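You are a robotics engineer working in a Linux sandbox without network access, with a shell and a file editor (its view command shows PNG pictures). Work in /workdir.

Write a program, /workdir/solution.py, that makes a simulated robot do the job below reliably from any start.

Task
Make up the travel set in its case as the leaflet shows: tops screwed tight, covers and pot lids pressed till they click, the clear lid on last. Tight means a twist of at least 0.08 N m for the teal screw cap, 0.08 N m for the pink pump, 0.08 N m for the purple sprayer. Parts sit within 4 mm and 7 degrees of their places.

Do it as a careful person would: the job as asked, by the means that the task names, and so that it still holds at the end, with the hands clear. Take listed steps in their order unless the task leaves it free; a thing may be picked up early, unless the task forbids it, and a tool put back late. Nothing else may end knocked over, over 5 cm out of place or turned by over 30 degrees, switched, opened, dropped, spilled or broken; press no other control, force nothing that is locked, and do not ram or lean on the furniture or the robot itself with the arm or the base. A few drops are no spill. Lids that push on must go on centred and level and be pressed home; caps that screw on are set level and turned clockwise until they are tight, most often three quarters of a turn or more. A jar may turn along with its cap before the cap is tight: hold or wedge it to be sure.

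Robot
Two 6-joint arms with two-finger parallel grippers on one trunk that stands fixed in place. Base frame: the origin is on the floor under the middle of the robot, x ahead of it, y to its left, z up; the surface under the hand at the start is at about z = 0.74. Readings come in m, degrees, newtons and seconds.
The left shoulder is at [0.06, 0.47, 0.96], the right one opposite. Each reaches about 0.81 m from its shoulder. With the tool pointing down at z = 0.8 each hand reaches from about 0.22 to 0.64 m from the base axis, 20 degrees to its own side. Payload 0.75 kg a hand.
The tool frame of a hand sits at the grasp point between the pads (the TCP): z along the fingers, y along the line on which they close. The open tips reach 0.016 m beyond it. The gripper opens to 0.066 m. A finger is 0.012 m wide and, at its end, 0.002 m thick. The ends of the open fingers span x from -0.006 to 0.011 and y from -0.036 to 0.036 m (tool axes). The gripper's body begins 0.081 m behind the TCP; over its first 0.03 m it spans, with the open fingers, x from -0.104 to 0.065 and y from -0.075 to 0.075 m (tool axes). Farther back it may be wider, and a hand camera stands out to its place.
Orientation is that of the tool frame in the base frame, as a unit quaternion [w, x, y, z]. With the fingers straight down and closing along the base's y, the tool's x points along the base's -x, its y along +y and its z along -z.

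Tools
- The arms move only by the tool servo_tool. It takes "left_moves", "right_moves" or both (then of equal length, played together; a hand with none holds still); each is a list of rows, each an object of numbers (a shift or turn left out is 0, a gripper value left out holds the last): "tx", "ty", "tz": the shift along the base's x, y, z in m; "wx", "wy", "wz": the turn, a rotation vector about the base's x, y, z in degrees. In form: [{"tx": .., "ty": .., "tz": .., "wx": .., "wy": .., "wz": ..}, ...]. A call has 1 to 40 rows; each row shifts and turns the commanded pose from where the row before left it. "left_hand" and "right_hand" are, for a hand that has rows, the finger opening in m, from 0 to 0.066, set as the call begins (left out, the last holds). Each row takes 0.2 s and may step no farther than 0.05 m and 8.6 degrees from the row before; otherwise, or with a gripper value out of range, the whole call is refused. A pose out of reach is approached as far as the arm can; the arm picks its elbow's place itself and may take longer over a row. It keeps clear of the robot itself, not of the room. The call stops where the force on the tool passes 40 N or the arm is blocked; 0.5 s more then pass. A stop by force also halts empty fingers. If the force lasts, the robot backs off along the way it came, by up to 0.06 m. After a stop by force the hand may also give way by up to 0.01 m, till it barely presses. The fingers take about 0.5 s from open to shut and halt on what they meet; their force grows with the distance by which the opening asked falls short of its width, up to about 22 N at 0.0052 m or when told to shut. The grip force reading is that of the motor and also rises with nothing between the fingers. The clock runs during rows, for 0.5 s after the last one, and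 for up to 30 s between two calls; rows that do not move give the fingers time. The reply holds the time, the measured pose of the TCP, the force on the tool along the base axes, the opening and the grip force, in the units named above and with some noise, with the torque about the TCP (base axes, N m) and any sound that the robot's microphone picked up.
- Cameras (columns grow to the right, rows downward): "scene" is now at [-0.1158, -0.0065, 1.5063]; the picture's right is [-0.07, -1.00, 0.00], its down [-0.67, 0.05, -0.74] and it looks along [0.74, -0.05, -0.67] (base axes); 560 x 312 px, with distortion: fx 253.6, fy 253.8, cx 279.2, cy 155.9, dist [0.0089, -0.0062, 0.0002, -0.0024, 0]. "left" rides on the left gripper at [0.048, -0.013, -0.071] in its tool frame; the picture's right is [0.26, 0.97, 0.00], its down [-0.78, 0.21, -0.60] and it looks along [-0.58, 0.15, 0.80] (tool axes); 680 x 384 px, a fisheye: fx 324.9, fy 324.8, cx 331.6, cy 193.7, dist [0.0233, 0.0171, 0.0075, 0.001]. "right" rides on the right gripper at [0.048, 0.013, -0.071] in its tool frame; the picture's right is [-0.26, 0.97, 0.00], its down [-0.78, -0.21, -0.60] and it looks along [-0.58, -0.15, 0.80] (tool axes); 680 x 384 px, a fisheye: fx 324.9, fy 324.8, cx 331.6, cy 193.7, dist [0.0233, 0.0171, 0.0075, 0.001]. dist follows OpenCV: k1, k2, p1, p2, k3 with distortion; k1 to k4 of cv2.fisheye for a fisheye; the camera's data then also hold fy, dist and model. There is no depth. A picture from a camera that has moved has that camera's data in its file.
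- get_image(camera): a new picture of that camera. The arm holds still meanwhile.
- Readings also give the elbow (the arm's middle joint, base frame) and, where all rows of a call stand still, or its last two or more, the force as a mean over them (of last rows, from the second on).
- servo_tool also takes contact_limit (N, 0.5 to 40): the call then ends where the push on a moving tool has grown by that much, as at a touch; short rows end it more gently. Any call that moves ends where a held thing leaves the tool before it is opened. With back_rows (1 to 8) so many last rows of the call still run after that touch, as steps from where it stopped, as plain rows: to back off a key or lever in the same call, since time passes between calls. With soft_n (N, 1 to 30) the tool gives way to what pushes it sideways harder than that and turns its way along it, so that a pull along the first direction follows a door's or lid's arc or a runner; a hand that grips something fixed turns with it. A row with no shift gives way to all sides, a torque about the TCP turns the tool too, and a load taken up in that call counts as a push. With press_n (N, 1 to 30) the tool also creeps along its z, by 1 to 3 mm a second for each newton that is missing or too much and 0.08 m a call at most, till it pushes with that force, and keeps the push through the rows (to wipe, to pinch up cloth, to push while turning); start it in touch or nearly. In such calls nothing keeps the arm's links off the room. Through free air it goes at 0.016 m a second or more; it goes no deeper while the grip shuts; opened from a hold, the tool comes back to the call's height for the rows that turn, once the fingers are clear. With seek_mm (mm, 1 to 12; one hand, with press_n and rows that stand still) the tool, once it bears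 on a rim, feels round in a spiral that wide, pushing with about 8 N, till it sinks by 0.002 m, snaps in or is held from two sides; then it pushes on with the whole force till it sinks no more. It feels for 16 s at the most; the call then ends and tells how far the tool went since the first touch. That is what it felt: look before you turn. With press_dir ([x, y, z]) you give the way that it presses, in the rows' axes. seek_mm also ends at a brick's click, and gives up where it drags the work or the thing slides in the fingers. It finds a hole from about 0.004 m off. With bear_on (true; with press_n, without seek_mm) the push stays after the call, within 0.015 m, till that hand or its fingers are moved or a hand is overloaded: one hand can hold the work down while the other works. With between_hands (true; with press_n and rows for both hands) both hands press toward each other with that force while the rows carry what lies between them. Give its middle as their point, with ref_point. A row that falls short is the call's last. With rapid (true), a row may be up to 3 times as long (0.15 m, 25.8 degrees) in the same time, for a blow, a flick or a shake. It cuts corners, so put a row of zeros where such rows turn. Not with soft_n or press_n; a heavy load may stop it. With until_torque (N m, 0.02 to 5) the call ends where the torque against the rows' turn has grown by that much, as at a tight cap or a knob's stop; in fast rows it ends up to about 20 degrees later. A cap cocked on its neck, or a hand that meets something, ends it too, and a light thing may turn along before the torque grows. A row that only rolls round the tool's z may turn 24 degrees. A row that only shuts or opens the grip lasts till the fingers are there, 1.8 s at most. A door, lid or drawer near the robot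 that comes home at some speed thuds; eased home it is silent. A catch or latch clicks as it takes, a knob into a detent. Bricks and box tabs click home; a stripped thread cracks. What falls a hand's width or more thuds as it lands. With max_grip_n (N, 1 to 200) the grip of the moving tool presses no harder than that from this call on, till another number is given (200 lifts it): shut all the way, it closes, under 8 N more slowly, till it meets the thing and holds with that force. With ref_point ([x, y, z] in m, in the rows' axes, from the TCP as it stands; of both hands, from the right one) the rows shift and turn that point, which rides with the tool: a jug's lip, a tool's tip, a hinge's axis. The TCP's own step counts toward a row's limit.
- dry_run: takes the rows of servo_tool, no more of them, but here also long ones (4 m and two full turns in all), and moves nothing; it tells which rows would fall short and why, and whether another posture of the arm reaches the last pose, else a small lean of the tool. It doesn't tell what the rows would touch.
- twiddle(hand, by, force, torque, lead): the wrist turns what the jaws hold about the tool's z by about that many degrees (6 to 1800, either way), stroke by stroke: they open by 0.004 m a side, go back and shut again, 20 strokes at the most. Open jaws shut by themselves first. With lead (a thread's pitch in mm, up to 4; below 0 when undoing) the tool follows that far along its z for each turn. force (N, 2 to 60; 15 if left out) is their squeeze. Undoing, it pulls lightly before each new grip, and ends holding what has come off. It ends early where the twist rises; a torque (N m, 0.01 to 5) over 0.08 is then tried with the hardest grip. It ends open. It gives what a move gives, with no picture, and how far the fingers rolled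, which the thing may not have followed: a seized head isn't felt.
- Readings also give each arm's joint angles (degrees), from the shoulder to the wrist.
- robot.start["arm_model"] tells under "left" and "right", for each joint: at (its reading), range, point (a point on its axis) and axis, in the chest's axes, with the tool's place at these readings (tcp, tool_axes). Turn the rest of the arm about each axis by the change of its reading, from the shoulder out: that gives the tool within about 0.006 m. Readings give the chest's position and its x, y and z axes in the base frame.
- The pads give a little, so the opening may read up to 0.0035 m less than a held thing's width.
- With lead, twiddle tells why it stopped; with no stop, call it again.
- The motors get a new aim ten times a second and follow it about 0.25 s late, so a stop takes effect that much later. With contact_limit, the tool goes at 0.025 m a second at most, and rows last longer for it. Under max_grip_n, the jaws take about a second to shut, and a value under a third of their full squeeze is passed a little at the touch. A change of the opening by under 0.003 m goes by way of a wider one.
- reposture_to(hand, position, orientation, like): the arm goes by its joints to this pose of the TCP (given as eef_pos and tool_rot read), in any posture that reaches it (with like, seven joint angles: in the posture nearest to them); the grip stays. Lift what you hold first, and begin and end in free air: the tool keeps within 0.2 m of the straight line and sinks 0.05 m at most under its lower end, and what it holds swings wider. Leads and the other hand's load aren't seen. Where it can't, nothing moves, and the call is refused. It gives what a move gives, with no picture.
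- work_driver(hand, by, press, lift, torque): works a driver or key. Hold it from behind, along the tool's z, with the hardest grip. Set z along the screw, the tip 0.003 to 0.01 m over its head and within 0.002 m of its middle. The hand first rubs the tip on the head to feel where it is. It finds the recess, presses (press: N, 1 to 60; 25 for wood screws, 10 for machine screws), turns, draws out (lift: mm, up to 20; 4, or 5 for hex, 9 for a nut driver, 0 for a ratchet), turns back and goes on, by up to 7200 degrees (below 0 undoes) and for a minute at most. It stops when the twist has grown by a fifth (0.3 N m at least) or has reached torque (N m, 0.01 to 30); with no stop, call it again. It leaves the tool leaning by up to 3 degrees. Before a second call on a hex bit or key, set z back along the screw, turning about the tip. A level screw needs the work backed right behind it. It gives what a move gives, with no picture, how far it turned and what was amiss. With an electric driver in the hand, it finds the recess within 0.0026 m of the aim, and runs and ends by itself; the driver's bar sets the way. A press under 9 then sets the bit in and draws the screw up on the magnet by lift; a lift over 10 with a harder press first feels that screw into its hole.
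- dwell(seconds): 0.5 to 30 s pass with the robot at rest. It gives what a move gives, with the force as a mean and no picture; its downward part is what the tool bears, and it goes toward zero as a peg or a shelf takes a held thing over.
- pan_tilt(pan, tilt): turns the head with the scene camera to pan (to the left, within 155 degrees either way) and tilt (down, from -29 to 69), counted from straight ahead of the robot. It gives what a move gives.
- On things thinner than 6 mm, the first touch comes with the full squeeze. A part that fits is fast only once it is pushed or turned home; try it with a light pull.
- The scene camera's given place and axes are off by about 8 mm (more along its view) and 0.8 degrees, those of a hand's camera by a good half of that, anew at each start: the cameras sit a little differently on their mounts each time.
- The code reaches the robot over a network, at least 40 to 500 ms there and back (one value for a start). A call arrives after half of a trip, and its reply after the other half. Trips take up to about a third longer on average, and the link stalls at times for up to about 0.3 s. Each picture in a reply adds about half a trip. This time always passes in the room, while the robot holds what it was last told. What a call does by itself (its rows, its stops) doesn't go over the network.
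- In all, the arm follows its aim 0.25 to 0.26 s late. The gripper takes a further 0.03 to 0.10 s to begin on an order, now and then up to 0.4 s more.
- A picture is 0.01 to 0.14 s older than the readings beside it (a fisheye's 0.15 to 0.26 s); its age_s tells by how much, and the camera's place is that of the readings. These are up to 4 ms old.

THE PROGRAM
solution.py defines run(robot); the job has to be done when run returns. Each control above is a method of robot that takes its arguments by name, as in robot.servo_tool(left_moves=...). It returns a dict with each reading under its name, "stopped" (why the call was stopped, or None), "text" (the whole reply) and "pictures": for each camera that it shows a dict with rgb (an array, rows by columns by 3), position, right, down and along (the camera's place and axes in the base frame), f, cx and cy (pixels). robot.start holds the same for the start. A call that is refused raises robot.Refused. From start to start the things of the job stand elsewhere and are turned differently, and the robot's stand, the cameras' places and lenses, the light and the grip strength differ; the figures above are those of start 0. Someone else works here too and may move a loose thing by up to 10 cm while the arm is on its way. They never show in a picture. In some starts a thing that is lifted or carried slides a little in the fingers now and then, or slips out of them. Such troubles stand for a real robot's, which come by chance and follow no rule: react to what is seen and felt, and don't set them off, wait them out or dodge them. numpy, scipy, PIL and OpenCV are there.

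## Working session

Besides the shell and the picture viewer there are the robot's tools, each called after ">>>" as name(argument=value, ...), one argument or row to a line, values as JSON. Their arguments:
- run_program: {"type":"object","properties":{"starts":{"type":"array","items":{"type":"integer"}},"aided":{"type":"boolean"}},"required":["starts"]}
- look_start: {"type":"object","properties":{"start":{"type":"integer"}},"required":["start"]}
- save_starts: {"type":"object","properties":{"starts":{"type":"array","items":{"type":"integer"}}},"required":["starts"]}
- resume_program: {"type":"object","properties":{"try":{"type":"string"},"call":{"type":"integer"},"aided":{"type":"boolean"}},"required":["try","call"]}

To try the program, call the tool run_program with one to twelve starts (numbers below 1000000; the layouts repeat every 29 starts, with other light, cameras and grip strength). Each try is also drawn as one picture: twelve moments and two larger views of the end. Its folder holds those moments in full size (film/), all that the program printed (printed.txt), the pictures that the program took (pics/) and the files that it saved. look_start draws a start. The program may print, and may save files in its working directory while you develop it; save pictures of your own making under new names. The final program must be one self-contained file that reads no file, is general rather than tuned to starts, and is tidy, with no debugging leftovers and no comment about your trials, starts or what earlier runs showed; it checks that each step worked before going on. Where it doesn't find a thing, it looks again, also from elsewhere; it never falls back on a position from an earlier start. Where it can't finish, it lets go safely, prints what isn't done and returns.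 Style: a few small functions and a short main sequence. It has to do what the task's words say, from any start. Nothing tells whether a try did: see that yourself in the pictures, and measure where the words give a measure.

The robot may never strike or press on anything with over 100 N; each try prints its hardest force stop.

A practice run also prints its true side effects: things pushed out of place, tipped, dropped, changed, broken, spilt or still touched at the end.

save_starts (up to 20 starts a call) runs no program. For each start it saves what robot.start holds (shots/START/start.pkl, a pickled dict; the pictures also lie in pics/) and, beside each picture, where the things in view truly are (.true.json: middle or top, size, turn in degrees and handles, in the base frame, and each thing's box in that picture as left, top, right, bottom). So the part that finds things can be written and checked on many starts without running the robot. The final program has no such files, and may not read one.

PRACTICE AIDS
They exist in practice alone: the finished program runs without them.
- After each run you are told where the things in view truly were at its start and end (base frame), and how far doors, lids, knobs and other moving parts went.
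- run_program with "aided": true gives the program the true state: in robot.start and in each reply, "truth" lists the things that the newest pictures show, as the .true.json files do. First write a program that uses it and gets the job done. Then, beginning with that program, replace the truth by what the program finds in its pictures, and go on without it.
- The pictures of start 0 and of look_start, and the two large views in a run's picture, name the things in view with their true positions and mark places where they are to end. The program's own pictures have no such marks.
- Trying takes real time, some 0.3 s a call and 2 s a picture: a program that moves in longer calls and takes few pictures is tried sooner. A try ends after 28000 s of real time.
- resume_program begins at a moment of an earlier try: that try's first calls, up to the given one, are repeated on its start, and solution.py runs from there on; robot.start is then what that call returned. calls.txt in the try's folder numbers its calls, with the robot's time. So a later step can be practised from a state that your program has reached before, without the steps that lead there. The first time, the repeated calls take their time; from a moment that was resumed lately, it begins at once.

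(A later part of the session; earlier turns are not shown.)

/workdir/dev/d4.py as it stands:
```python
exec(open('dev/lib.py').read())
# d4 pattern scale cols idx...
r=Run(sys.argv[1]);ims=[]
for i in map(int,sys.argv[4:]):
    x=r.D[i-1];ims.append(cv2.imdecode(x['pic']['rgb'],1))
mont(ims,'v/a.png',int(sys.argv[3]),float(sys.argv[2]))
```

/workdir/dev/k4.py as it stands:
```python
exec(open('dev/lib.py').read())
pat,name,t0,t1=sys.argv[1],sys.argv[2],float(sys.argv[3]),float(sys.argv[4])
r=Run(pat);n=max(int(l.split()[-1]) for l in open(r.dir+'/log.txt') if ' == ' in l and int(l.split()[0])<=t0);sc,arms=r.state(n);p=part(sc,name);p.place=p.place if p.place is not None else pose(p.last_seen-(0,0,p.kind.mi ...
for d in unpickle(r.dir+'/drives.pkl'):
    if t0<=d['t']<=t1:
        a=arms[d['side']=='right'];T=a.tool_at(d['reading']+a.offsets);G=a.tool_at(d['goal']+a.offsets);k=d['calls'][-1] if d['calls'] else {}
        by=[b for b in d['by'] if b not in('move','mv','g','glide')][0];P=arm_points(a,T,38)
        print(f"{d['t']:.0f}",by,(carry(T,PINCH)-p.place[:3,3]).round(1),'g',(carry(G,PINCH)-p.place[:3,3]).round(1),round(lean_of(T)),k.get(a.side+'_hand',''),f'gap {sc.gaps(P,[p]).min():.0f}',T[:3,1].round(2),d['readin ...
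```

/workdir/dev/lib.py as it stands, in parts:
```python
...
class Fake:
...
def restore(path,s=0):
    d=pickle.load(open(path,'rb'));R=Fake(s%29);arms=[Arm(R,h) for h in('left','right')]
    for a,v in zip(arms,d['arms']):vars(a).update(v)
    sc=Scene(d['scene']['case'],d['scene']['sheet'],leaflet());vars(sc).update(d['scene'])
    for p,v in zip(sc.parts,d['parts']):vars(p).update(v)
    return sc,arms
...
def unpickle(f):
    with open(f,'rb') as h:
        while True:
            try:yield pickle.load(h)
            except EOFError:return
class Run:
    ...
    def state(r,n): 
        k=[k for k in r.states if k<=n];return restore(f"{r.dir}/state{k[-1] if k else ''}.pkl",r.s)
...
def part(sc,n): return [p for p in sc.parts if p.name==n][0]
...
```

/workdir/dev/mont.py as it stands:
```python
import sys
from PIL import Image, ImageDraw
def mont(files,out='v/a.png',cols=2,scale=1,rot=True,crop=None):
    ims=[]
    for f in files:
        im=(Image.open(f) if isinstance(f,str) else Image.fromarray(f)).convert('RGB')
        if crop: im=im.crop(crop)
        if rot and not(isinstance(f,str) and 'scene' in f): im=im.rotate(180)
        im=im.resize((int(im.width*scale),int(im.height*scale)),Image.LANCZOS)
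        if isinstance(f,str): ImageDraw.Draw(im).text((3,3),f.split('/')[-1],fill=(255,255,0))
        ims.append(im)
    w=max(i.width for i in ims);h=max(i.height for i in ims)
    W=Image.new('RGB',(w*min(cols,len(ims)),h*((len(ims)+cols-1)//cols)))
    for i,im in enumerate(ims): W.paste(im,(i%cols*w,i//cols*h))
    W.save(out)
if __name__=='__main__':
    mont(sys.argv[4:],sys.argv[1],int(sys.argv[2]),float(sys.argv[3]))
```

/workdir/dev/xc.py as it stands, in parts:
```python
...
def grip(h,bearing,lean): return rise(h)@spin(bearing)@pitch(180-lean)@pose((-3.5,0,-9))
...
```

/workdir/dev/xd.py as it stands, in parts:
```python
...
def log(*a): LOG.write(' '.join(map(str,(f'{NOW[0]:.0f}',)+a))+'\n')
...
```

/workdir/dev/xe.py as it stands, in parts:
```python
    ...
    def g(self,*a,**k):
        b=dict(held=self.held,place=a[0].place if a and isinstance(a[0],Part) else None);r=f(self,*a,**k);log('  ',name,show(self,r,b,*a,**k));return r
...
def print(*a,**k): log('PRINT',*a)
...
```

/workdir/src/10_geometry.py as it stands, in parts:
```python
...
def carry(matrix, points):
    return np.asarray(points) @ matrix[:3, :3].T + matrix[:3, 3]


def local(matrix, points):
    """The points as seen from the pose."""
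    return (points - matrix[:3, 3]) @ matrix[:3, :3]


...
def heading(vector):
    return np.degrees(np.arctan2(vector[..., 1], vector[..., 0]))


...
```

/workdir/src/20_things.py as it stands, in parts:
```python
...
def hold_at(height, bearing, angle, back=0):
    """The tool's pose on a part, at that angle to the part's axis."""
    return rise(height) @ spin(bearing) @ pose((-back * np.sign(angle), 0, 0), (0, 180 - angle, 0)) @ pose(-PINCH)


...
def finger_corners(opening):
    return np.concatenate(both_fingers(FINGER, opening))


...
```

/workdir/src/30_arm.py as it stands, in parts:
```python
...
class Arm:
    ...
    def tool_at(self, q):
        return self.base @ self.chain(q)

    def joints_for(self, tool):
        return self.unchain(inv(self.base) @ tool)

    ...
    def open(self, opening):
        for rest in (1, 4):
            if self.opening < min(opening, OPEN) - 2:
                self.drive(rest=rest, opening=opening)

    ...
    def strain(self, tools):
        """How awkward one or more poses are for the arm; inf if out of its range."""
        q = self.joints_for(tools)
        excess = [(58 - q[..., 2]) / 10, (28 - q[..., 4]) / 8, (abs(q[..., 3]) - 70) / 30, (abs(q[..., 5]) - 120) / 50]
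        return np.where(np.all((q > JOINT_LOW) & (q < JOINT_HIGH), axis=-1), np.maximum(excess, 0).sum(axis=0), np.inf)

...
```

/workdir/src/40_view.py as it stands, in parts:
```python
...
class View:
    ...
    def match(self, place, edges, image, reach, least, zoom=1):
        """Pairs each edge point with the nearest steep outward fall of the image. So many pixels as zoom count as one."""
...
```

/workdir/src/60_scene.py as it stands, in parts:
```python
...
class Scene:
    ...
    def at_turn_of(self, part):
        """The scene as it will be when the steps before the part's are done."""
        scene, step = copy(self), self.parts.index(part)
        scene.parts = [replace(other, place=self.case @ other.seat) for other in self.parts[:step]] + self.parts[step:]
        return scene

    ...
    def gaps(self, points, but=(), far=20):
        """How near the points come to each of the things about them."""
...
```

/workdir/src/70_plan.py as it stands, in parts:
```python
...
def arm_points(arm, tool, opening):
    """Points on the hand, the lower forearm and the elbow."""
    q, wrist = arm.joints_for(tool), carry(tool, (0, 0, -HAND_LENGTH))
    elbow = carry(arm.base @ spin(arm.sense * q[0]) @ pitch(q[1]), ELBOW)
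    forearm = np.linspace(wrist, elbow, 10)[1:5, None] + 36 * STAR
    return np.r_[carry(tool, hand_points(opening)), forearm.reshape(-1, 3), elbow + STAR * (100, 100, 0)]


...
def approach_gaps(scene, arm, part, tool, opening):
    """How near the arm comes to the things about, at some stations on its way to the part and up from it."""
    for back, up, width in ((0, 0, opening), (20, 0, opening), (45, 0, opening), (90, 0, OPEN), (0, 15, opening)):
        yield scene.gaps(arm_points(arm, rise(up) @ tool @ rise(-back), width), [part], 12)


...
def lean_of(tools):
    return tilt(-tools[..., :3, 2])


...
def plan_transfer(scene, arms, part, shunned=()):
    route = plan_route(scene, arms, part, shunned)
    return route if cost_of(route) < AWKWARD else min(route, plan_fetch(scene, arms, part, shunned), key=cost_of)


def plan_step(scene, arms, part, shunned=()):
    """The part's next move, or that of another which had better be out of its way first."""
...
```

```bash
cd /workdir; dev/L 045_start58 262 560 150 | grep -v "path\|sight_seat" | head -64; dev/L 045_start64 740 860 150
```

```text
264 sink True [0.6 -1.3 0.2 0 -0.6 -0.4]
272 onseat pink bottle #56 1.00/95 [1.8 -0.8 0.1 0.2 -1.4 -0.5]
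272 == purple bottle call 178
272 approach purple bottle L77 a30 l30>30 c18
278 refit #57 [0 0.1 0 0 0 -0.4] 0.99/115 ERR [0.2 -0.3 -0] t0/0
279 refit #58 [0 -0.1 0 0 0 -0.2] 1.00/113 ERR [0.2 -0.4 0] t0/0
290 check_hold #59 [-1.6 0.1 2.1 0 -2.2 -0] 0.94/92 w15.5 ERR [1.3 -0.6 -0.7] t3/0
292 check_hold #60 [-1.3 0.1 0.8 0 -1.3 0] 0.91/90 w15.5 ERR [2.4 -1.2 -0.9] t2/2
299 sink False [-0.9 -0.4 33.6 -0.4 0 0.2]
302 check_hold #61 [0.7 0.2 -0.4 -0.1 0.8 0.1] 0.95/94 w15.5 ERR [1.5 -1.1 -1.1] t1/4
304 check_hold #62 [-0.5 0.1 0.4 -0.1 -0.4 0.1] 0.95/94 w15.5 ERR [2.6 -1.8 -0.6] t0/3
308 sink False [1.4 -2.3 35.3 -0.7 -0.4 0.1]
311 check_hold #63 [0.7 0 -0.3 0.1 0.7 0.1] 0.94/92 w15.5 ERR [1.7 -1 -1] t1/3
312 check_hold #64 [-0.8 0 0.5 0 -0.8 0] 0.92/91 w15.5 ERR [2.2 -1.2 -1.5] t1/3
318 sink False [2.5 -1.5 40.2 -0.6 -0.7 0]
321 check_hold #65 [0.6 0.1 -0.3 0 0.6 0.1] 0.96/95 w15.5 ERR [2.4 -0.6 -1.5] t1/4
323 check_hold #66 [-0.4 0 0.3 0 -0.4 0.1] 0.92/91 w15.5 ERR [2.3 -0.8 -1] t0/3
325 sink False [2 -0.8 43.1 -0.3 -0.5 -0.1]
328 check_hold #67 [0.5 -0.1 -0.2 0.1 0.5 0] 0.95/94 w15.5 ERR [2.4 -0.6 -0.5] t1/3
329 check_hold #68 [-0.5 0 0.3 0 -0.5 0] 0.94/93 w15.5 ERR [2.4 -1.9 -0.7] t0/3
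332 sink False [0.1 0 33.8 0 0 0]
335 check_hold #69 [0.7 0 -0.4 0 0.7 0.1] 0.96/96 w15.6 ERR [2.4 -0.8 -0.7] t0/3
337 check_hold #70 [-0.7 0 0.4 0 -0.6 0.1] 0.95/95 w15.6 ERR [2.8 -1.1 -1.2] t0/3
344 sink False [1.1 -2.2 33.4 -0.2 -0.3 -0.3]
344 recover 
345 set_down 
352 check_hold #71 [2.8 0 -2.1 0 2.5 0.1] 0.98/94 w15.6 ERR [-1.8 -0.4 -0.9] t3/4
360 find_case_again 
363 PRINT A setback with the purple bottle: the purple bottle does not go into its place.
363 == purple bottle call 257
363 search 
363 look_round [364.2 155.4 780.9]
375 take_stock cpu 41
375 approach purple bottle L77 a-30 l30>30 c18
381 refit #77 [0.1 0.3 0 0 0 0.2] 1.00/73 ERR [0.1 -0.1 -0] t0/0
383 refit #78 [0.2 -0.1 0 0 0 0.2] 1.00/122 ERR [0.3 -0.2 0] t0/0
396 check_hold #79 [2 0.3 1.7 -0.1 0.1 0.1] 0.76/29 w15.1 ERR [-0.8 0 -0.1] t0/4
398 check_hold #80 [0.1 0.2 0.5 -0.1 0 0] 0.55/22 w15.1 ERR [0 -0.7 0] t0/4
409 sink False [0.5 -0.7 24.8 0.1 -0.6 -0]
411 check_hold #81 [-0.2 0.2 0.3 -0.1 0 0.1] 0.82/31 w15.1 ERR [-0.6 -0.1 -0.4] t0/4
413 check_hold #82 [0.6 -0.4 0.4 0.1 0 0.1] 0.71/27 w15.1 ERR [0.2 -1.2 -0.6] t0/4
427 sink False [0.2 -0.4 24.3 0.5 -0.3 0.2]
430 check_hold #83 [-0.7 0.2 -0.2 -0.1 0 0.1] 0.79/30 w15.1 ERR [0.1 -0.2 -0.5] t0/4
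431 check_hold #84 [-0.1 0.2 0.3 -0.1 0 0] 0.31/12 w15.1 ERR [-0.1 -0.5 -0.8] t0/4
440 sink False [0.3 -0.6 23.5 -0.2 0.5 0.2]
443 check_hold #85 [-0.4 0.1 0 -0.1 0 0.1] 0.84/32 w15.1 ERR [0.2 -0.2 -1.1] t0/3
444 check_hold #86 [0.7 -0.4 0.3 0.1 0 0.1] 0.71/27 w15.1 ERR [0.8 -0.6 -1.2] t0/3
464 sink False [1.8 -2.1 23.3 0.8 -1.5 -0.3]
466 check_hold #87 [-1.5 0.2 -0.8 -0.1 0 0.1] 0.86/31 w15.1 ERR [0.6 -1 -1.6] t0/1
468 check_hold #88 [-0.3 0.2 0.1 -0.1 0 0.1] 0.58/22 w15.1 ERR [0.6 -1.4 -1.8] t0/1
480 sink False [1.1 -0.2 22.7 -0.4 0.1 0.3]
483 check_hold #89 [-0.3 -0.1 -0.1 0 0 0.1] 0.86/32 w15.1 ERR [1 -1.3 -1.7] t0/1
484 check_hold #90 [0.1 -0.1 0.2 0 0 0.1] 0.55/21 w15.1 ERR [0.3 -1.6 -1.8] t0/1
494 sink False [0.8 -0.3 24.1 -0.2 0.1 0.2]
495 recover 
496 set_down 
504 check_hold #91 [-0.9 0 -0.8 -0.1 0 0.1] 0.92/33 w15.1 ERR [-1.1 -0.1 -1.1] t0/1
512 find_case_again 
515 PRINT A setback with the purple bottle: the purple bottle does not go into its place.
515 == purple bottle call 408
515 search 
515 look_round [367.7 156 779.3]
529 take_stock cpu 45
529 approach purple bottle L50 a-10 l10>10 c21 @418,48,t0
744 sight_seat [-0.1 0 -0.2 0.1 0.1 -0.1] 0.98/125 0.68/34
755 stroke [-0.2 -0.5 -1.4 0.3 -0.4 -138.4] w24.1
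762 sight_seat [0.2 -0.4 0.1 0.1 0 -0] 0.98/130 0.63/31
771 stroke [0.8 0.4 -0.9 0.4 -0.3 -138] w24.7
779 sight_seat [0.2 -0.3 0.1 0.1 0.1 0.1] 0.98/124 0.68/34
785 !! stopped in row 7 (left hand): the torque grew by the amount asked; the commanded pose is now the measured one
785 stroke [-0.6 0.9 3.1 0.1 -0.1 -37.1] w24.9
790 sight_seat [-0.2 0.1 0 0.1 0.1 -0.1] 1.00/126 0.69/33
795 !! stopped in row 3 (left hand): the torque grew by the amount asked; the commanded pose is now the measured one
795 stroke [0.4 0 2.6 0 0 -2.5] w25.0
800 find_case_again 
803 == purple sprayer call 458
803 approach purple sprayer L0 a-102 l31>31 c31 @319,53,t105
820 refit #97 [0 -0.4 0 0.1 0 0.3] 0.94/205 ERR [0.5 0.1 -0.1] t105/105
822 refit #98 [-0.1 0.1 0 0 0 0] 0.91/213 ERR [0.4 0.2 -0.1] t105/105
830 recover 
833 find_case_again 
836 PRINT A setback with the purple sprayer: the fingers have missed the purple sprayer.
836 == purple sprayer call 473
836 search 
836 look_round [603.9 85.7 754.7]
856 take_stock cpu 60
856 PRINT A setback with the purple sprayer: there is no way to take hold of the purple sprayer.
856 == purple sprayer call 482
856 search 
856 look_round [627.8 61.3 754.7]
```

```bash
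cd /workdir; cat > dev/p2.py <<'EOF'
import re,glob,sys
from collections import defaultdict
S=defaultdict(list)
for f in sorted(glob.glob(f'runs/{sys.argv[1]}/log.txt')):
    cur=None
    for l in open(f):
        m=re.match(r'\d+ (?:pick|approach) \w+ (.*) ([LR])(-?\d+b?) a(\S+) l\S+ c\d+( @)?',l)
        if m:
            cur=None
            if not m[5]:cur=[int(m[4]),0,0,f[6:8]+'/'+f[14:-8]];S[(m[1].replace('sprayer','pump'),m[3],m[2])].append(cur)
        if cur and 'sink' in l:cur[2]=1
        if cur and ('sink False' in l or 'press False' in l):cur[1]+=1
for k in sorted(S):
    v=[x for x in S[k] if x[2]];print(*k,len(v),'|',' '.join(f'a{a}x{n}({r})' for a,n,_,r in sorted(v) if n))
EOF
python dev/p2.py '04[2-5]*'; cat > /tmp/t.py <<'EOF'
exec(open('/workdir/dev/lib.py').read())
r=Run('045_start58');n=[int(l.split()[-1]) for l in open(r.dir+'/log.txt') if '== purple sprayer' in l][2];sc,arms=r.state(n);p=part(sc,'purple sprayer');print(n,p.place[:3,3])
for a in arms:
  for lean in range(10,61,10):
    H=np.array([hold_at(14,b,lean) for b in range(360,0,-6)]);T=p.place@H;s=a.strain(T);g=[sc.gaps(arm_points(a,t,42),[p]).min() for t in T]
    print(a.side[0],lean,''.join('.' if x==np.inf else 'x' if x>=4 else '-' if y<0 else str(min(9,int(y))) for x,y in zip(s,g)))
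EOF
python /tmp/t.py
```

```text
bottle 50 L 53 | a-10x2(42/21) a0x1(42/21) a30x1(42/17) a30x1(43/22)
bottle 50 R 14 | 
bottle 77 L 4 | a-30x6(45/58) a30x6(45/58)
bottle 77 R 2 | a-50x3(43/25) a-40x1(45/83)
cover 17 L 13 | 
cover 17 R 31 | a20x1(42/17) a30x1(42/19) a40x1(43/25) a40x1(45/83)
lid 128 L 24 | a-50x1(43/25) a-20x4(43/24) a50x1(42/17)
pot 26 L 34 | a-20x1(43/23)
pot 26 R 12 | a20x1(42/15)
pot lid 10 L 16 | 
pot lid 10 R 30 | a30x1(42/19)
pump 10 L 14 | a-60x3(45/63)
pump 10 R 32 | a60x1(43/25) a60x1(45/83) a70x1(42/17)
screw cap 11 L 17 | a20x1(45/60)
screw cap 11 R 6 | a40x5(42/19)
772 [563.94  12.07 823.  ]
l 10 ............................................................
l 20 ............................................................
l 30 .................................640--466...................
l 40 ..............................999640------38................
l 50 .............................9999630-.----3666..............
l 60 .............................999962-...-------..............
r 10 ............................................................
r 20 ............................................................
r 30 ............................................................
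r 40 ...................999999999................................
r 50 .................9999999999999..............................
r 60 ................999999...999999.............................
```

```bash
cd /workdir; grep -h sight_seat runs/04[2-5]*/log.txt | sed 's/.*\] *//' | awk '{split($1,a,"/"); if(a[1]<0.6)print $1}' | sort | tr '\n' ' '; echo; python dev/k4.py 045_start64 'purple sprayer' 803 831; python dev/d4.py 045_start64 0.9 2 97 98 108 109; cat > /tmp/t.py <<'EOF'
exec(open('/workdir/dev/lib.py').read())
r=Run('045_start64');sc,arms=r.state(458);p=part(sc,'purple sprayer')
def d(t):
    if not t:return None
    T=t.part.place@t.hold
    return f"{t.arm.side} h{t.grip.height} w{t.grip.width} aside {t.grip.aside:.1f} lean {lean_of(T):.0f} head {heading(T[:3,2]):.0f} cost {t.cost:.1f} fin {t.final} strain {t.arm.strain(T):.1f} q {t.arm.joints_for(T).round()} tip {carry(t.hold,(3.5,0,13))} y {t.hold[:3,1]} gaps {[round(g.min()) for g in approach_gaps(sc,t.arm,t.part,T,t.grip.opening)]}"
print(d(plan_step(sc,arms,p)))
sc,arms=r.state(0);p=part(sc,'purple sprayer');print(d(plan_transfer(sc,arms,p)));L=sc.at_turn_of(p);print(d(plan_transfer(L,arms,p)));L.parts=L.parts[L.parts.index(p):];print(d(plan_transfer(L,arms,p)));print(d(plan_step(sc,arms,p,[p.middle])))
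EOF
python /tmp/t.py
```

```text
0.00/0 0.00/0 0.00/0 0.00/0 0.00/0 0.00/0 0.00/0 0.00/0 0.00/0 0.00/0 0.00/0 0.00/0 0.00/0 0.00/0 0.00/0 0.00/0 0.00/0 0.00/0 0.00/0 0.00/0 0.00/0 0.00/0 0.00/0 0.00/0 0.00/0 0.00/0 0.00/0 0.00/0 0.00/0 0.00/0 0.00/0 0.00/0 0.00/0 0.00/0 0.00/0 0.00/0 0.00/0 0.00/0 0.00/0 0.00/0 0.00/0 0.00/0 0.00/0 0.00/0 0.00/0 0.00/0 0.00/0 0.00/0 0.00/0 0.00/0 0.00/0 0.00/0 0.19/39 0.21/45 0.25/39 0.26/53 0.28/55 0.29/48 0.30/49 0.35/51 0.36/30 0.36/49 0.40/100 0.40/45 0.40/62 0.41/100 0.41/64 0.43/57 0.44/48 0.45/71 0.45/87 0.46/70 0.48/78 0.50/132 0.50/134 0.50/136 0.51/130 0.51/131 0.51/83 0.53/96 0.56/162 0.57/83 0.59/170 0.59/83 
803 travel [-173.2    9.9  208.2] g [-174.5    8.6  210.1] 27 0.066 gap 20 [-0.96  0.18 -0.21] [24. 77.]
814 travel [-37.7  95.6  89.6] g [-39.2  91.9  93.3] 36 0.066 gap 20 [ 0.04  0.81 -0.59] [54. 49.]
820 travel [-24.4  40.   83.5] g [-22.7  43.8  80.8] 31 0.066 gap 17 [ 0.49 -0.71  0.51] [49. 59.]
822 reach [-11.   25.   43.8] g [-10.1  24.1  42.2] 30 0.034 gap 12 [ 0.5  -0.7   0.51] [57. 51.]
825 reach [-3.7 14.6 20.8] g [-3.2 13.6 20.7] 31 0.034 gap 7 [ 0.5  -0.7   0.51] [63. 45.]
826 reach [ 5.   4.8 10. ] g [2.5 5.1 3.5] 31  gap 4 [ 0.5  -0.69  0.52] [68. 36.]
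827 settle [4.7 3.3 9.4] g [ 0.5  5.5 -1.7] 32  gap 4 [ 0.51 -0.69  0.52] [68. 37.]
828 shut_on [ 4.9  2.3 12.1] g [ 0.5  5.5 -1.7] 32 0.0 gap 5 [ 0.5  -0.69  0.53] [67. 37.]
830 shut_on [ 4.7  2.4 11.8] g [ 0.5  5.5 -1.7] 32 0.0 gap 5 [ 0.5  -0.69  0.53] [67. 37.]
831 open [ 4.5  2.2 11.7] g [ 0.5  5.5 -1.7] 32 0.0121 gap 5 [ 0.5  -0.69  0.53] [67. 37.]
left h0 w26 aside 0.2 lean 31 head -57 cost 31.4 fin False strain 2.2 q [  32.   68.   37.   17.   48. -122.] tip [-1.34  0.98  4.95] y [-0.5  -0.85 -0.12] gaps [5, 7, 12, 12, 8]
left h0 w26 aside 0.1 lean 34 head -64 cost 32.0 fin False strain 2.1 q [  30.   68.   38.   25.   47. -125.] tip [-0.42  0.35  5.78] y [-0.56 -0.83 -0.06] gaps [7, 12, 12, 12, 12]
left h0 w26 aside 0.1 lean 31 head -57 cost 31.3 fin False strain 2.0 q [  31.   67.   38.   18.   47. -122.] tip [-1.28  0.93  5.27] y [-0.52 -0.85 -0.11] gaps [9, 12, 12, 12, 12]
left h0 w26 aside 0.1 lean 34 head -64 cost 32.4 fin False strain 2.1 q [  30.   68.   38.   25.   47. -125.] tip [-0.42  0.35  5.78] y [-0.56 -0.83 -0.06] gaps [7, 12, 12, 12, 12]
left h0 w26 aside 0.1 lean 34 head -64 cost 32.0 fin False strain 2.1 q [  30.   68.   38.   25.   47. -125.] tip [-0.42  0.35  5.78] y [-0.56 -0.83 -0.06] gaps [7, 12, 12, 12, 12]
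```

View /workdir/v/a.png

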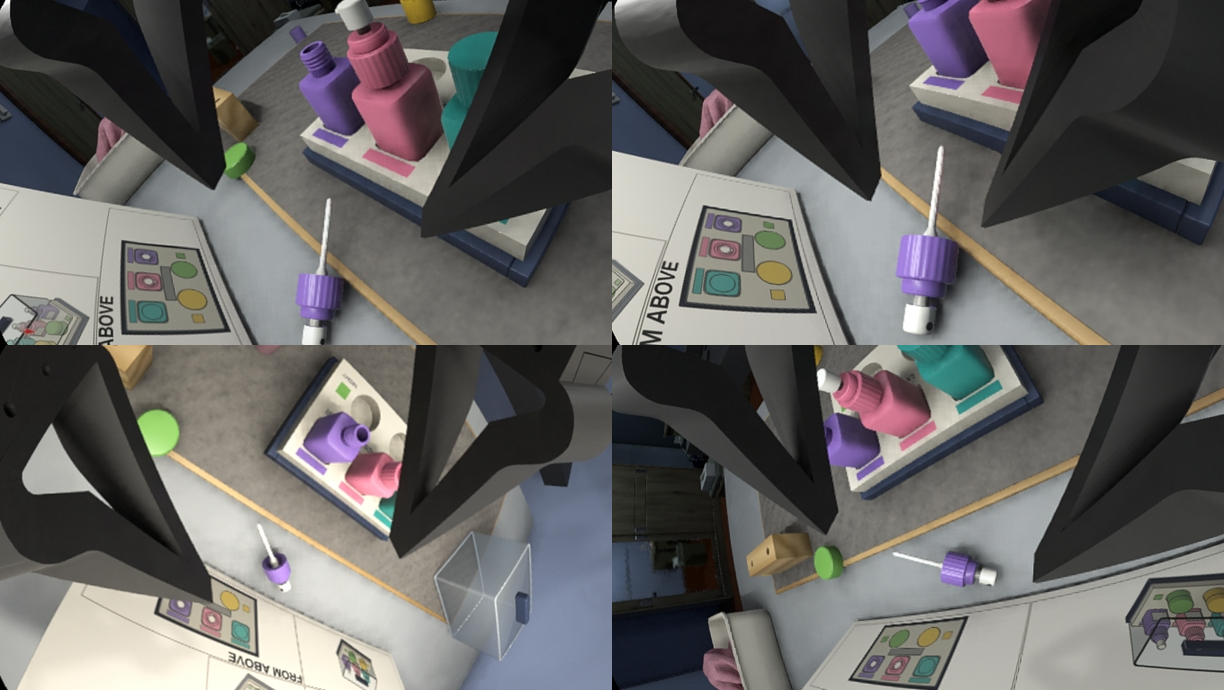

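```bash
cd /workdir; cat > /tmp/t2.py <<'EOF'
exec(open('/workdir/dev/lib.py').read())
print(Fake(0).start['arm_model']['left']['range'])
R=[]
for d in sorted(glob.glob('runs/04*')):
    if not glob.glob(d+'/drives.pkl'):continue
    for x in unpickle(d+'/drives.pkl'):
        if x['aim'][1]>69.5 or x['aim'][2]<35:R.append((x['aim'][1],x['reading'][1],x['goal'][1],x['aim'][2],x['reading'][2],x['goal'][2],int(d[5:8]),int(d[14:]),x['t']))
R=np.array(sorted(R));print(R[R[:,0]>69.5][::2].round(1)[-26:]);print(R[R[:,3].argsort()][:6].round(1))
r=Run('045_start64');sc,arms=r.state(458);p=part(sc,'purple sprayer');a=arms[0]
for x in unpickle(r.dir+'/drives.pkl'):
    if 825<x['t']<828.5:
        T=a.tool_at(x['reading']+a.offsets);F=local(sc.board,carry(T,finger_corners(34)));print(F[F[:,2].argsort()[:2]].ravel(),x['reading']-x['goal'])
EOF
python /tmp/t2.py
```

```text
[[-175.0, 175.0], [-104.0, 70.0], [0.0, 0.0], [2.0, 178.0], [-175.0, 175.0], [-105.0, 126.0], [-175.0, 175.0]]
[]
[[ 68.9  66.8  69.9  10.8  17.6  11.7  45.   58.  297.5]
 [ 68.9  66.6  69.9  10.8  18.3  11.7  45.   58.  295.6]
 [ 68.7  65.7  69.6  10.8  19.7  11.7  45.   58.  292.9]
 [ 66.8  66.3  69.4  10.8  17.4  11.7  45.   58.  299.9]
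 [ 67.8  66.5  69.6  11.2  16.6  11.7  45.   58.  293.9]
 [ 68.9  67.5  69.8  11.8  14.5  12.7  42.   19.  248. ]]
[164.74  18.74   3.24 156.59  12.96   3.37] [-0.06 -0.29 -0.54 -0.16  0.31  0.53]
[164.33  17.12   2.54 156.21  11.29   2.76] [-0.14 -0.23 -1.39  0.27  0.76  0.9 ]
[164.81  16.14   5.19 156.67  10.34   5.31] [ 0.02 -0.62 -1.04 -0.04  0.4   0.7 ]
```

```bash
cd /workdir; cat > /tmp/t2.py <<'EOF'
exec(open('/workdir/dev/lib.py').read())
R=[]
for d in sorted(glob.glob('runs/0[34]*')):
    if not glob.glob(d+'/drives.pkl'):continue
    for x in unpickle(d+'/drives.pkl'):
        if 'goal' in x and x['aim'][1]>66.3 and x['aim'][2]>25 and '043_start24' not in d:R.append((x['aim'][1],x['reading'][1],x['goal'][2],*(x['reading']-x['goal']),int(d[5:8]),int(d[14:]),x['t']))
R=np.array(sorted(R));print(R.round(1)[-44:])
for pat in ('045_start64','044_start24','043_start24'):
    for f in glob.glob(f'runs/{pat}/state.pkl'):print([a.offsets for a in restore(f,0)[1]])
EOF
python /tmp/t2.py; grep -h '!!' runs/045_start64/log.txt | grep -v "torque\|snap" | head -5;  grep -h '!!' runs/045_start58/log.txt | grep -v "torque\|snap" | head -5
```

```text
[[  66.3   66.9   38.1   -0.    -0.4    0.1   -0.7   -0.1    0.9   35.     7.   310.5]
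 [  66.4   67.    38.7   -0.3   -0.3   -0.3   -0.4   -0.4    0.9   35.     7.   311.7]
 [  66.4   67.3   42.2    0.1   -0.     0.3    0.2   -0.2   -0.1   40.    10.   517.5]
 [  66.4   67.3   44.7   -0.1   -0.     0.1    0.2    0.    -0.3   40.     6.   902. ]
 [  66.4   67.4   44.7   -0.     0.    -0.     0.4   -0.1   -0.    40.     6.   903.5]
 [  66.5   67.7   44.5   -0.     0.3   -0.3    0.2    0.    -0.3   38.     6.   612.9]
 [  66.5   67.8   44.5   -0.     0.4   -0.5    0.2    0.    -0.1   38.     6.   614.4]
 [  66.5   68.8   36.4   -0.1    0.1   -0.4   -0.5    0.6    0.3   40.    13.   266.5]
 [  66.5   68.9   36.4   -0.2    0.2    0.1   -0.2   -0.1   -0.2   40.    13.   265.5]
 [  66.7   68.9   36.    -0.3    0.1   -0.2   -0.3    0.1    0.5   40.    13.   264.6]
 [  66.8   67.5   38.2   -0.1   -0.2    0.2   -0.1    0.    -0.1   45.    58.  1269.9]
 [  66.8   67.8   37.5   -0.2    0.    -0.1    0.4   -0.1   -0.3   43.    22.   193.4]
 [  66.8   68.6   41.6   -0.2   -0.     0.1    0.1   -0.1    0.    44.    24.  1129.2]
 [  66.8   68.6   41.6   -0.2    0.     0.     0.3    0.3    0.2   44.    24.  1130.3]
 [  66.8   68.7   41.6   -0.2    0.1    0.1   -0.2   -0.6    0.4   44.    24.  1128.2]
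 [  66.9   67.8   38.3   -0.1   -0.    -0.2   -0.1    0.3    0.1   45.    58.  1270.6]
 [  66.9   67.9   38.3   -0.     0.    -0.3   -0.4    0.3    0.6   45.    58.  1272.1]
 [  67.    68.9   36.4   -0.2    0.2    0.4    0.    -0.3   -0.4   40.    13.   263.8]
 [  67.    67.2   38.8    0.    -0.7    1.3    0.2   -0.7    0.    42.    20.   518.2]
 [  67.1   69.2   30.5   -0.1    1.2   -2.4   -0.3    1.4    0.1   33.     9.   676.2]
 [  67.1   68.1   39.2    0.     0.1   -0.3   -0.2    0.3    0.1   43.    28.   476. ]
 [  67.1   68.2   39.2   -0.1    0.1   -0.4    0.5    0.2   -0.3   43.    28.   477. ]
 [  67.2   67.8   36.8   -0.1   -0.3   -0.5   -0.2    0.3    0.5   45.    64.   826. ]
 [  67.2   67.5   39.5    0.1   -0.6    0.6    0.2   -0.6   -0.3   42.    20.   520. ]
 [  67.2   67.7   39.5    0.2   -0.5    0.1   -0.     0.    -0.2   42.    20.   521.6]
 [  67.3   68.4   28.1    0.2   -0.8    0.6    0.     0.4    0.1   35.     7.   709.8]
 [  67.3   68.4   28.1    0.2   -0.7    1.2    0.2   -0.1   -0.1   35.     7.   708.6]
 [  67.5   68.3   49.7   -0.1   -0.1   -0.1   -0.5    0.1    0.7   42.    17.  1138. ]
 [  67.5   68.4   49.7   -0.     0.    -0.3   -0.1   -0.2    0.4   42.    17.  1139. ]
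 [  67.5   66.8   29.2    0.1   -1.6    2.3    0.2   -1.     0.    35.     7.   705.9]
 [  67.7   68.8   34.6    0.     0.2   -0.5    0.1    0.5   -0.3   45.    65.   268.6]
 [  67.7   69.    34.6   -0.     0.4   -1.     0.2    0.5   -0.4   45.    65.   270.1]
 [  67.7   69.1   41.6   -0.1    0.5   -0.8    0.4    0.4   -0.6   44.    24.  1127.1]
 [  67.8   68.9   36.4   -0.2    0.1   -0.4   -0.2    0.3    0.2   40.    13.   262.8]
 [  68.2   68.3   28.1    0.2   -0.8    1.1    0.2   -0.1    0.1   35.     7.   707.2]
 [  68.2   68.8   34.3    0.1   -0.4    0.7   -0.6   -0.4    0.6   36.     7.   317. ]
 [  68.2   68.8   34.3    0.    -0.4    0.2   -0.2   -0.1    0.4   36.     7.   318.2]]
[array([-0.02, -0.34,  0.01,  0.31, -1.26,  1.74]), array([ 0.01, -0.21, -0.64,  0.15, -1.95,  1.16])]
[array([-0.13, -0.43, -0.17,  1.01, -0.29, -0.2 ]), array([-0.39,  0.08, -0.42,  2.31, -0.13,  1.58])]
```

```bash
cd /workdir && wc -l src/*.py && cat src/70_plan.py
```

```text
  104 src/10_geometry.py
  304 src/20_things.py
  207 src/30_arm.py
  225 src/40_view.py
  111 src/50_calibrate.py
  283 src/60_scene.py
  280 src/70_plan.py
  103 src/80_look.py
  283 src/85_work.py
   13 src/90_main.py
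 1913 total
# ---------------------------------------------------------------- planning

HANDLING = 5  # the cost of picking a part up once more
AWKWARD = 24  # above this cost it is worth looking for another way
HAND_CORNERS = HAND_BODY[ConvexHull(HAND_BODY).vertices]
STAR = np.r_[np.eye(3), -np.eye(3)]


def arm_points(arm, tool, opening):
    """Points on the hand, the lower forearm and the elbow."""
    q, wrist = arm.joints_for(tool), carry(tool, (0, 0, -HAND_LENGTH))
    elbow = carry(arm.base @ spin(arm.sense * q[0]) @ pitch(q[1]), ELBOW)
    forearm = np.linspace(wrist, elbow, 10)[1:5, None] + 36 * STAR
    return np.r_[carry(tool, hand_points(opening)), forearm.reshape(-1, 3), elbow + STAR * (100, 100, 0)]


def crowding(gaps):
    return np.where(gaps < 1.5, np.inf, (np.maximum(12 - gaps, 0) / 4) ** 2)


def approach_gaps(scene, arm, part, tool, opening):
    """How near the arm comes to the things about, at some stations on its way to the part and up from it."""
    for back, up, width in ((0, 0, opening), (20, 0, opening), (45, 0, opening), (90, 0, OPEN), (0, 15, opening)):
        yield scene.gaps(arm_points(arm, rise(up) @ tool @ rise(-back), width), [part], 12)


def bad_record(part, tools):
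    """The cost of poses like those that have failed."""
    return sum(6 * (norm(tools[:, :, 3] - failure[:, 3], axis=1) < 120) * (norm((tools - failure)[:, :, :3], axis=(1, 2)) < 0.9)
               for failure in part.failures)


def lean_of(tools):
    return tilt(-tools[..., :3, 2])


class Site:
    """A place at which a part is taken up or set down, with the cost of each arm's each hold there.

    The costs leave out the things round about until they are checked."""

    def __init__(self, scene, arms, part, place, lift=12, cost=0):
        self.scene, self.arms, self.part, self.checked = scene, arms, part, set()
        self.grips, holds = part.kind.holds
        self.tools = (place if part.kind.period else place @ spin(heading(place[2]))) @ holds
        self.costs = np.full((len(arms),) + holds.shape[:2], np.inf)
        usable = np.nonzero(lean_of(self.tools) < 76)
        tools = self.tools[usable]
        corners = np.array([np.r_[HAND_CORNERS, finger_corners(grip.opening)] for grip in self.grips])[usable[0]]
        headroom = scene.headroom(corners @ tools[:, :3, :3].transpose(0, 2, 1) + tools[:, None, :3, 3], 2)
        cost = cost + np.array([grip.cost for grip in self.grips])[usable[0]] + (lean_of(tools) / 30) ** 2 + crowding(3 * headroom + 2)
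        cost += bad_record(part, tools)
        for costs, arm in zip(self.costs, arms):
            costs[usable] = cost + np.max([arm.strain(poses) for poses in (tools, rise(lift) @ tools, tools @ rise(-40))], axis=0)

    def best(self, way):
        """The index of the cheapest hold among those of one arm that come to the same."""
        arm, way = np.unravel_index(way, self.costs.shape[:2])
        return arm, way, self.costs[arm, way].argmin()

    def check(self, index):
        arm, tool, opening = self.arms[index[0]], self.tools[index[1:]], self.grips[index[1]].opening
        extra = 0
        for gaps in approach_gaps(self.scene, arm, self.part, tool, opening):
            extra = max(extra, crowding(gaps).sum())
            if extra == np.inf:
                break
        self.costs[index] += extra
        self.checked.add(index)


@dataclass
class Transfer:
    part: Part
    arm: Arm
    grip: Grip
    hold: np.ndarray  # the tool's pose on the part
    goal: np.ndarray  # the part's pose afterwards
    final: bool
    cost: float


def roomy_spots(scene, part, shunned):
    """A few handy spots on the board with room for the part."""
    radius = part.kind.bodies[0].radius
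    spots = carry(scene.board, np.mgrid[-140:141:20, -360:361:20, 0:1].reshape(3, -1).T)
    spots = spots[scene.floor(spots, -radius) == FELT]
    room = np.array([scene.gaps(np.array([spot + (0, 0, 10)]), [part], radius + 70).min() for spot in spots])
    for point in shunned:
        room -= np.maximum(radius + 110 - norm(spots - point, axis=1), 0)
    return [spots[np.argmax(room - 0.25 * norm(spots - (370, y, FELT), axis=1))] for y in (0, 220, -220)]


def stages(scene, arms, part, shunned):
    """Sites at which the part can be set down for a new grip."""
    kind = part.kind
    rolls = (0, 90, 180, 270) if kind is BOTTLE else (0,)
    rests = [(0, yaw, 0) for yaw in range(0, kind.period or 1, 30)]
    rests += [(angle, yaw, roll) for angle in kind.tilts[1:2] for yaw in range(0, 360, 45) for roll in rolls]
    for spot, (angle, yaw, roll) in itertools.product(roomy_spots(scene, part, shunned), rests):
        place = kind.resting(spot, angle, yaw) @ spin(roll)
        if angle in kind.tilts and scene.gaps(carry(place, kind.skin), [part]).min() > 8:
            yield Site(scene, arms, part, place, cost=angle / 90)


def plan_route(scene, arms, part, shunned=()):
    """The first move on the cheapest route to the part's seat, or None. If spots are shunned, it is a move away from them."""
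    source = Site(scene, arms, part, part.place)
    while source.costs.min() < np.inf and source.best(source.costs.min(axis=2).argmin()) not in source.checked:
        source.check(source.best(source.costs.min(axis=2).argmin()))
    if source.costs.min() == np.inf:
        return None
    sites = [source, Site(scene, arms, part, scene.case @ part.seat, part.kind.lead + 6), *stages(scene, arms, part, shunned)]
    costs = np.array([site.costs.min(axis=2).ravel() for site in sites])
    links = np.array([(costs + row).min(axis=1) for row in costs]) + HANDLING
    while True:
        links[:2, :2] += np.inf if shunned else 0
        totals, following = dijkstra(links, indices=1, return_predecessors=True)
        if totals[0] == np.inf:
            return None
        holds, here = [], 0
        while here != 1:
            way = np.argmin(costs[here] + costs[following[here]])
            holds += [(at, sites[at].best(way)) for at in (here, following[here])]
            here = following[here]
        unchecked = [(at, index) for at, index in holds if index not in sites[at].checked]
        if not unchecked:
            (_, taken), (at, left) = holds[:2]
            hold = inv(part.place) @ source.tools[taken[1:]]
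            return Transfer(part, arms[taken[0]], source.grips[taken[1]], hold, sites[at].tools[left[1:]] @ inv(hold), at == 1, totals[0])
        for at, index in unchecked:
            sites[at].check(index)
            costs[at] = sites[at].costs.min(axis=2).ravel()
            links[at] = links[:, at] = (costs + costs[at]).min(axis=1) + HANDLING


def cost_of(transfer):
    return transfer.cost if transfer else np.inf


def pinch_costs(scene, arm, part, holds, count):
    """Cost, pose on the part and grip for so many of the poses as pinch it with the fingertips."""
    left, right, fitness = part.kind.pinched(holds)
    leeway = (OPEN - 8 - left - right) / 2
    asides = np.clip((left - right) / 2, -leeway, leeway)
    holds[:, :3, 3] += holds[:, :3, 1] * ((left - right) / 2 - asides)[:, None]
    tools = part.place @ holds
    costs = np.where((fitness > 0.86) & (leeway > 0), 50 * (1 - fitness) + np.abs(asides) / 2, np.inf)
    costs += arm.strain(tools) / 2 + (lean_of(tools) / 45) ** 2 + bad_record(part, tools)
    for k in np.nonzero(costs < np.inf)[0][:count]:
        grip = Grip(0, round(left[k] + right[k]), play=8, aside=asides[k])
        hand = carry(holds[k], hand_points(grip.opening))
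        lacks = [3 - scene.headroom(carry(part.place, hand)), 3 - min(solid.gap(hand, 3) for solid in part.kind.bodies)]
        if max(lacks) < 3:
            gap = min(map(min, approach_gaps(scene, arm, part, tools[k], grip.opening)))
            yield costs[k] + np.sum(np.maximum(lacks + [2.4 - 0.3 * gap, 3 - 1.5 * gap], 0) ** 2), holds[k], grip


def best_pinch(scene, arm, part):
    """Searches among all poses of the tool: at random, then ever more closely round each of the best few."""
    random, holds = np.random.default_rng(0), np.tile(np.eye(4), (60000, 1, 1))
    holds[:, :3, :3] = Rotation.random(len(holds), random_state=0).as_matrix()
    holds[:, :3, 3] = random.uniform(*random.choice([(body.low, body.high) for body in part.kind.bodies], len(holds)).transpose(1, 0, 2))
    holds = holds @ pose(-PINCH)
    holds = holds[(lean_of(part.place @ holds) < 70) & (arm.strain(part.place @ holds) < np.inf)]

    def improved(best):
        scatter = np.diag((9.0, 9, 9, 50, 50, 50))
        for _ in range(12):
            middle = best[1] @ pose(PINCH)
            changes = [pose(change[:3], change[3:]) for change in random.multivariate_normal(np.zeros(6), scatter, 300)]
            leading = sorted([best, *pinch_costs(scene, arm, part, middle @ changes @ pose(-PINCH), 30)], key=first)[:6]
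            steps = np.array([twist(inv(middle) @ hold @ pose(PINCH)) for _, hold, _ in leading])
            best, scatter = leading[0], 0.5 * scatter + steps.T @ steps / 12
        return best

    seeds = sorted(pinch_costs(scene, arm, part, holds, 500), key=first)[:4] if len(holds) else []
    return min(map(improved, seeds), key=first, default=(np.inf, None, None))


def plan_fetch(scene, arms, part, shunned):
    """A move that gets the part out of a tight corner with whatever hold the fingertips can get, or None."""
    cost, hold, grip, arm = min(((*best_pinch(scene, arm, part), arm) for arm in arms), key=first)
    if cost > AWKWARD:
        return None
    options = []
    for spot, yaw in itertools.product(roomy_spots(scene, part, shunned), range(0, 360, 30)):
        turned = spin(yaw) @ pose(-part.middle) @ part.place
        goal = pose(spot) @ rise(1 - carry(turned, part.kind.corners)[:, 2].min()) @ turned
        gaps = [scene.gaps(carry(goal, part.kind.skin), [part]) - 5, *approach_gaps(scene, arm, part, goal @ hold, grip.opening)]
        options.append((arm.strain(goal @ hold) + max(crowding(each).sum() for each in gaps) + abs(goal[1, 3]) / 200, goal))
    extra, goal = min(options, key=first)
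    with part.supposed_at(goal):
        cost += extra + 2 * HANDLING + cost_of(plan_route(scene, arms, part))
    return Transfer(part, arm, grip, hold, goal, False, cost) if cost < np.inf else None


def plan_transfer(scene, arms, part, shunned=()):
    route = plan_route(scene, arms, part, shunned)
    return route if cost_of(route) < AWKWARD else min(route, plan_fetch(scene, arms, part, shunned), key=cost_of)


def plan_step(scene, arms, part, shunned=()):
    """The part's next move, or that of another which had better be out of its way first."""
    best, spots = plan_transfer(scene, arms, part, shunned), [part.middle, (scene.case @ part.seat)[:3, 3]]
    least = cost_of(best)
    for other in scene.parts:
        loose = other is not part and other.place is not None and not other.seated
        if least > AWKWARD and loose and np.any(norm(other.middle - spots, axis=1) < other.kind.bodies[0].radius + np.array([110, 50])):
            with other.supposed_at(None):
                helps = cost_of(plan_transfer(scene, arms, part, shunned)) + 2 * HANDLING < least
            aside = plan_transfer(scene, arms, other, spots) if helps else None
            if aside:
                with other.supposed_at(aside.goal):
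                    cost = cost_of(plan_transfer(scene, arms, part, shunned)) + 2 * HANDLING
                best, least = (aside, cost) if cost < least else (best, least)
    return best


def plan_rescue(scene, arms, part):
    """A move for a part that would be hard to get at once the earlier ones stand in the case, or None."""
    later = scene.at_turn_of(part)
    cost = cost_of(plan_transfer(later, arms, part)) if norm(part.middle - scene.case[:3, 3]) < 220 else 0
    later.parts = later.parts[later.parts.index(part):]
    if cost > AWKWARD and cost_of(plan_transfer(later, arms, part)) + 2 * HANDLING <= cost:
        return plan_step(scene, arms, part, [part.middle])
    return None


def plan_stroke(scene, arms, part):
    """The arm, and its tool's poses on the seated top, for the longest clockwise stroke."""
    strokes = []
    for arm, lean in itertools.product(arms, range(0, 51, 10)):
        holds = np.array([hold_at(14, bearing, lean) for bearing in range(450, -90, -6)])
        joints, strains = arm.joints_for(part.place @ holds), arm.strain(part.place @ holds)
        run = []
        for k, tool in enumerate(part.place @ holds):
            free = strains[k] < 4 and scene.gaps(arm_points(arm, tool, 42), [part]).min() > 5
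            run = run[-27:] + [k] if free and np.abs(joints[k] - joints[k - 1]).max() < 20 else []
            strokes.append((len(run) - lean / 10 - np.sum(strains[run] ** 2) / 4, arm, holds[run]))
    _, arm, holds = max(strokes, key=first)
    if len(holds) < 4:
        raise Trouble(f"no room to turn the {part.name}")
    return arm, holds


def plan_path(scene, arm, tool, load=None, held=None):
    """Joint angles that lead up, over everything and down to the pose."""
    ends = arm.tool_at(arm.goal), tool

    def clear(q):
        here = arm.tool_at(q)
        points = arm_points(arm, here, OPEN)
        return scene.clear(np.r_[points, carry(here @ held, load.kind.skin)] if load else points, [load], 15)

    for height in range(800, 1101, 20):
        tops = [arm.raised(end, max(0, height - end[2, 3])) for end in ends]
        start, end = np.clip([arm.joints_for(top) for top in tops], JOINT_LOW - 2, JOINT_HIGH + 2)
        if all(map(clear, np.linspace(start, end, 2 + int(np.abs((end - start) / (2, 3, 3, 6, 6, 10)).max())))):
            break
    up, down = arm.line(ends[0], tops[0], 45)[:-1], arm.line(tops[1], tool, 45)
    return (up + [start] if height > ends[0][2, 3] else []) + [end] + (down if height > tool[2, 3] else [])


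def plan_view(scene, arms, working, target, offset):
    """The arm and its pose that put a camera nearest to the offset from the target, looking at it, or None."""
    options = []
    for arm, drawn in itertools.product(arms, range(0, 400, 25)):
        inward = ((400, 0.6 * arm.shoulder[1], 0) - target - offset) * (1, 1, 0)
        eye = target + offset + min(drawn, norm(inward)) * unit(inward) + (0, 0, 0.3 * drawn)
        aimed = hand_pose(eye, heading(target - eye), tilt(eye - target))
        tools = np.array([aimed @ spin(roll) @ pitch(27) @ pose(-arm.mount[:3, 3]) for roll in range(0, 360, 20)])
        costs = drawn / 25 + arm.strain(tools) / 2 + np.abs(arm.joints_for(tools) - arm.goal).max(axis=1) / 100 + 3 * (arm is not working)
        options += [(cost, arm, tool) for cost, tool in zip(costs, tools) if cost < np.inf]
    for _, arm, tool in sorted(options, key=first):
        if scene.clear(arm_points(arm, tool, OPEN), (), 25):
            return arm, tool
    return None
```

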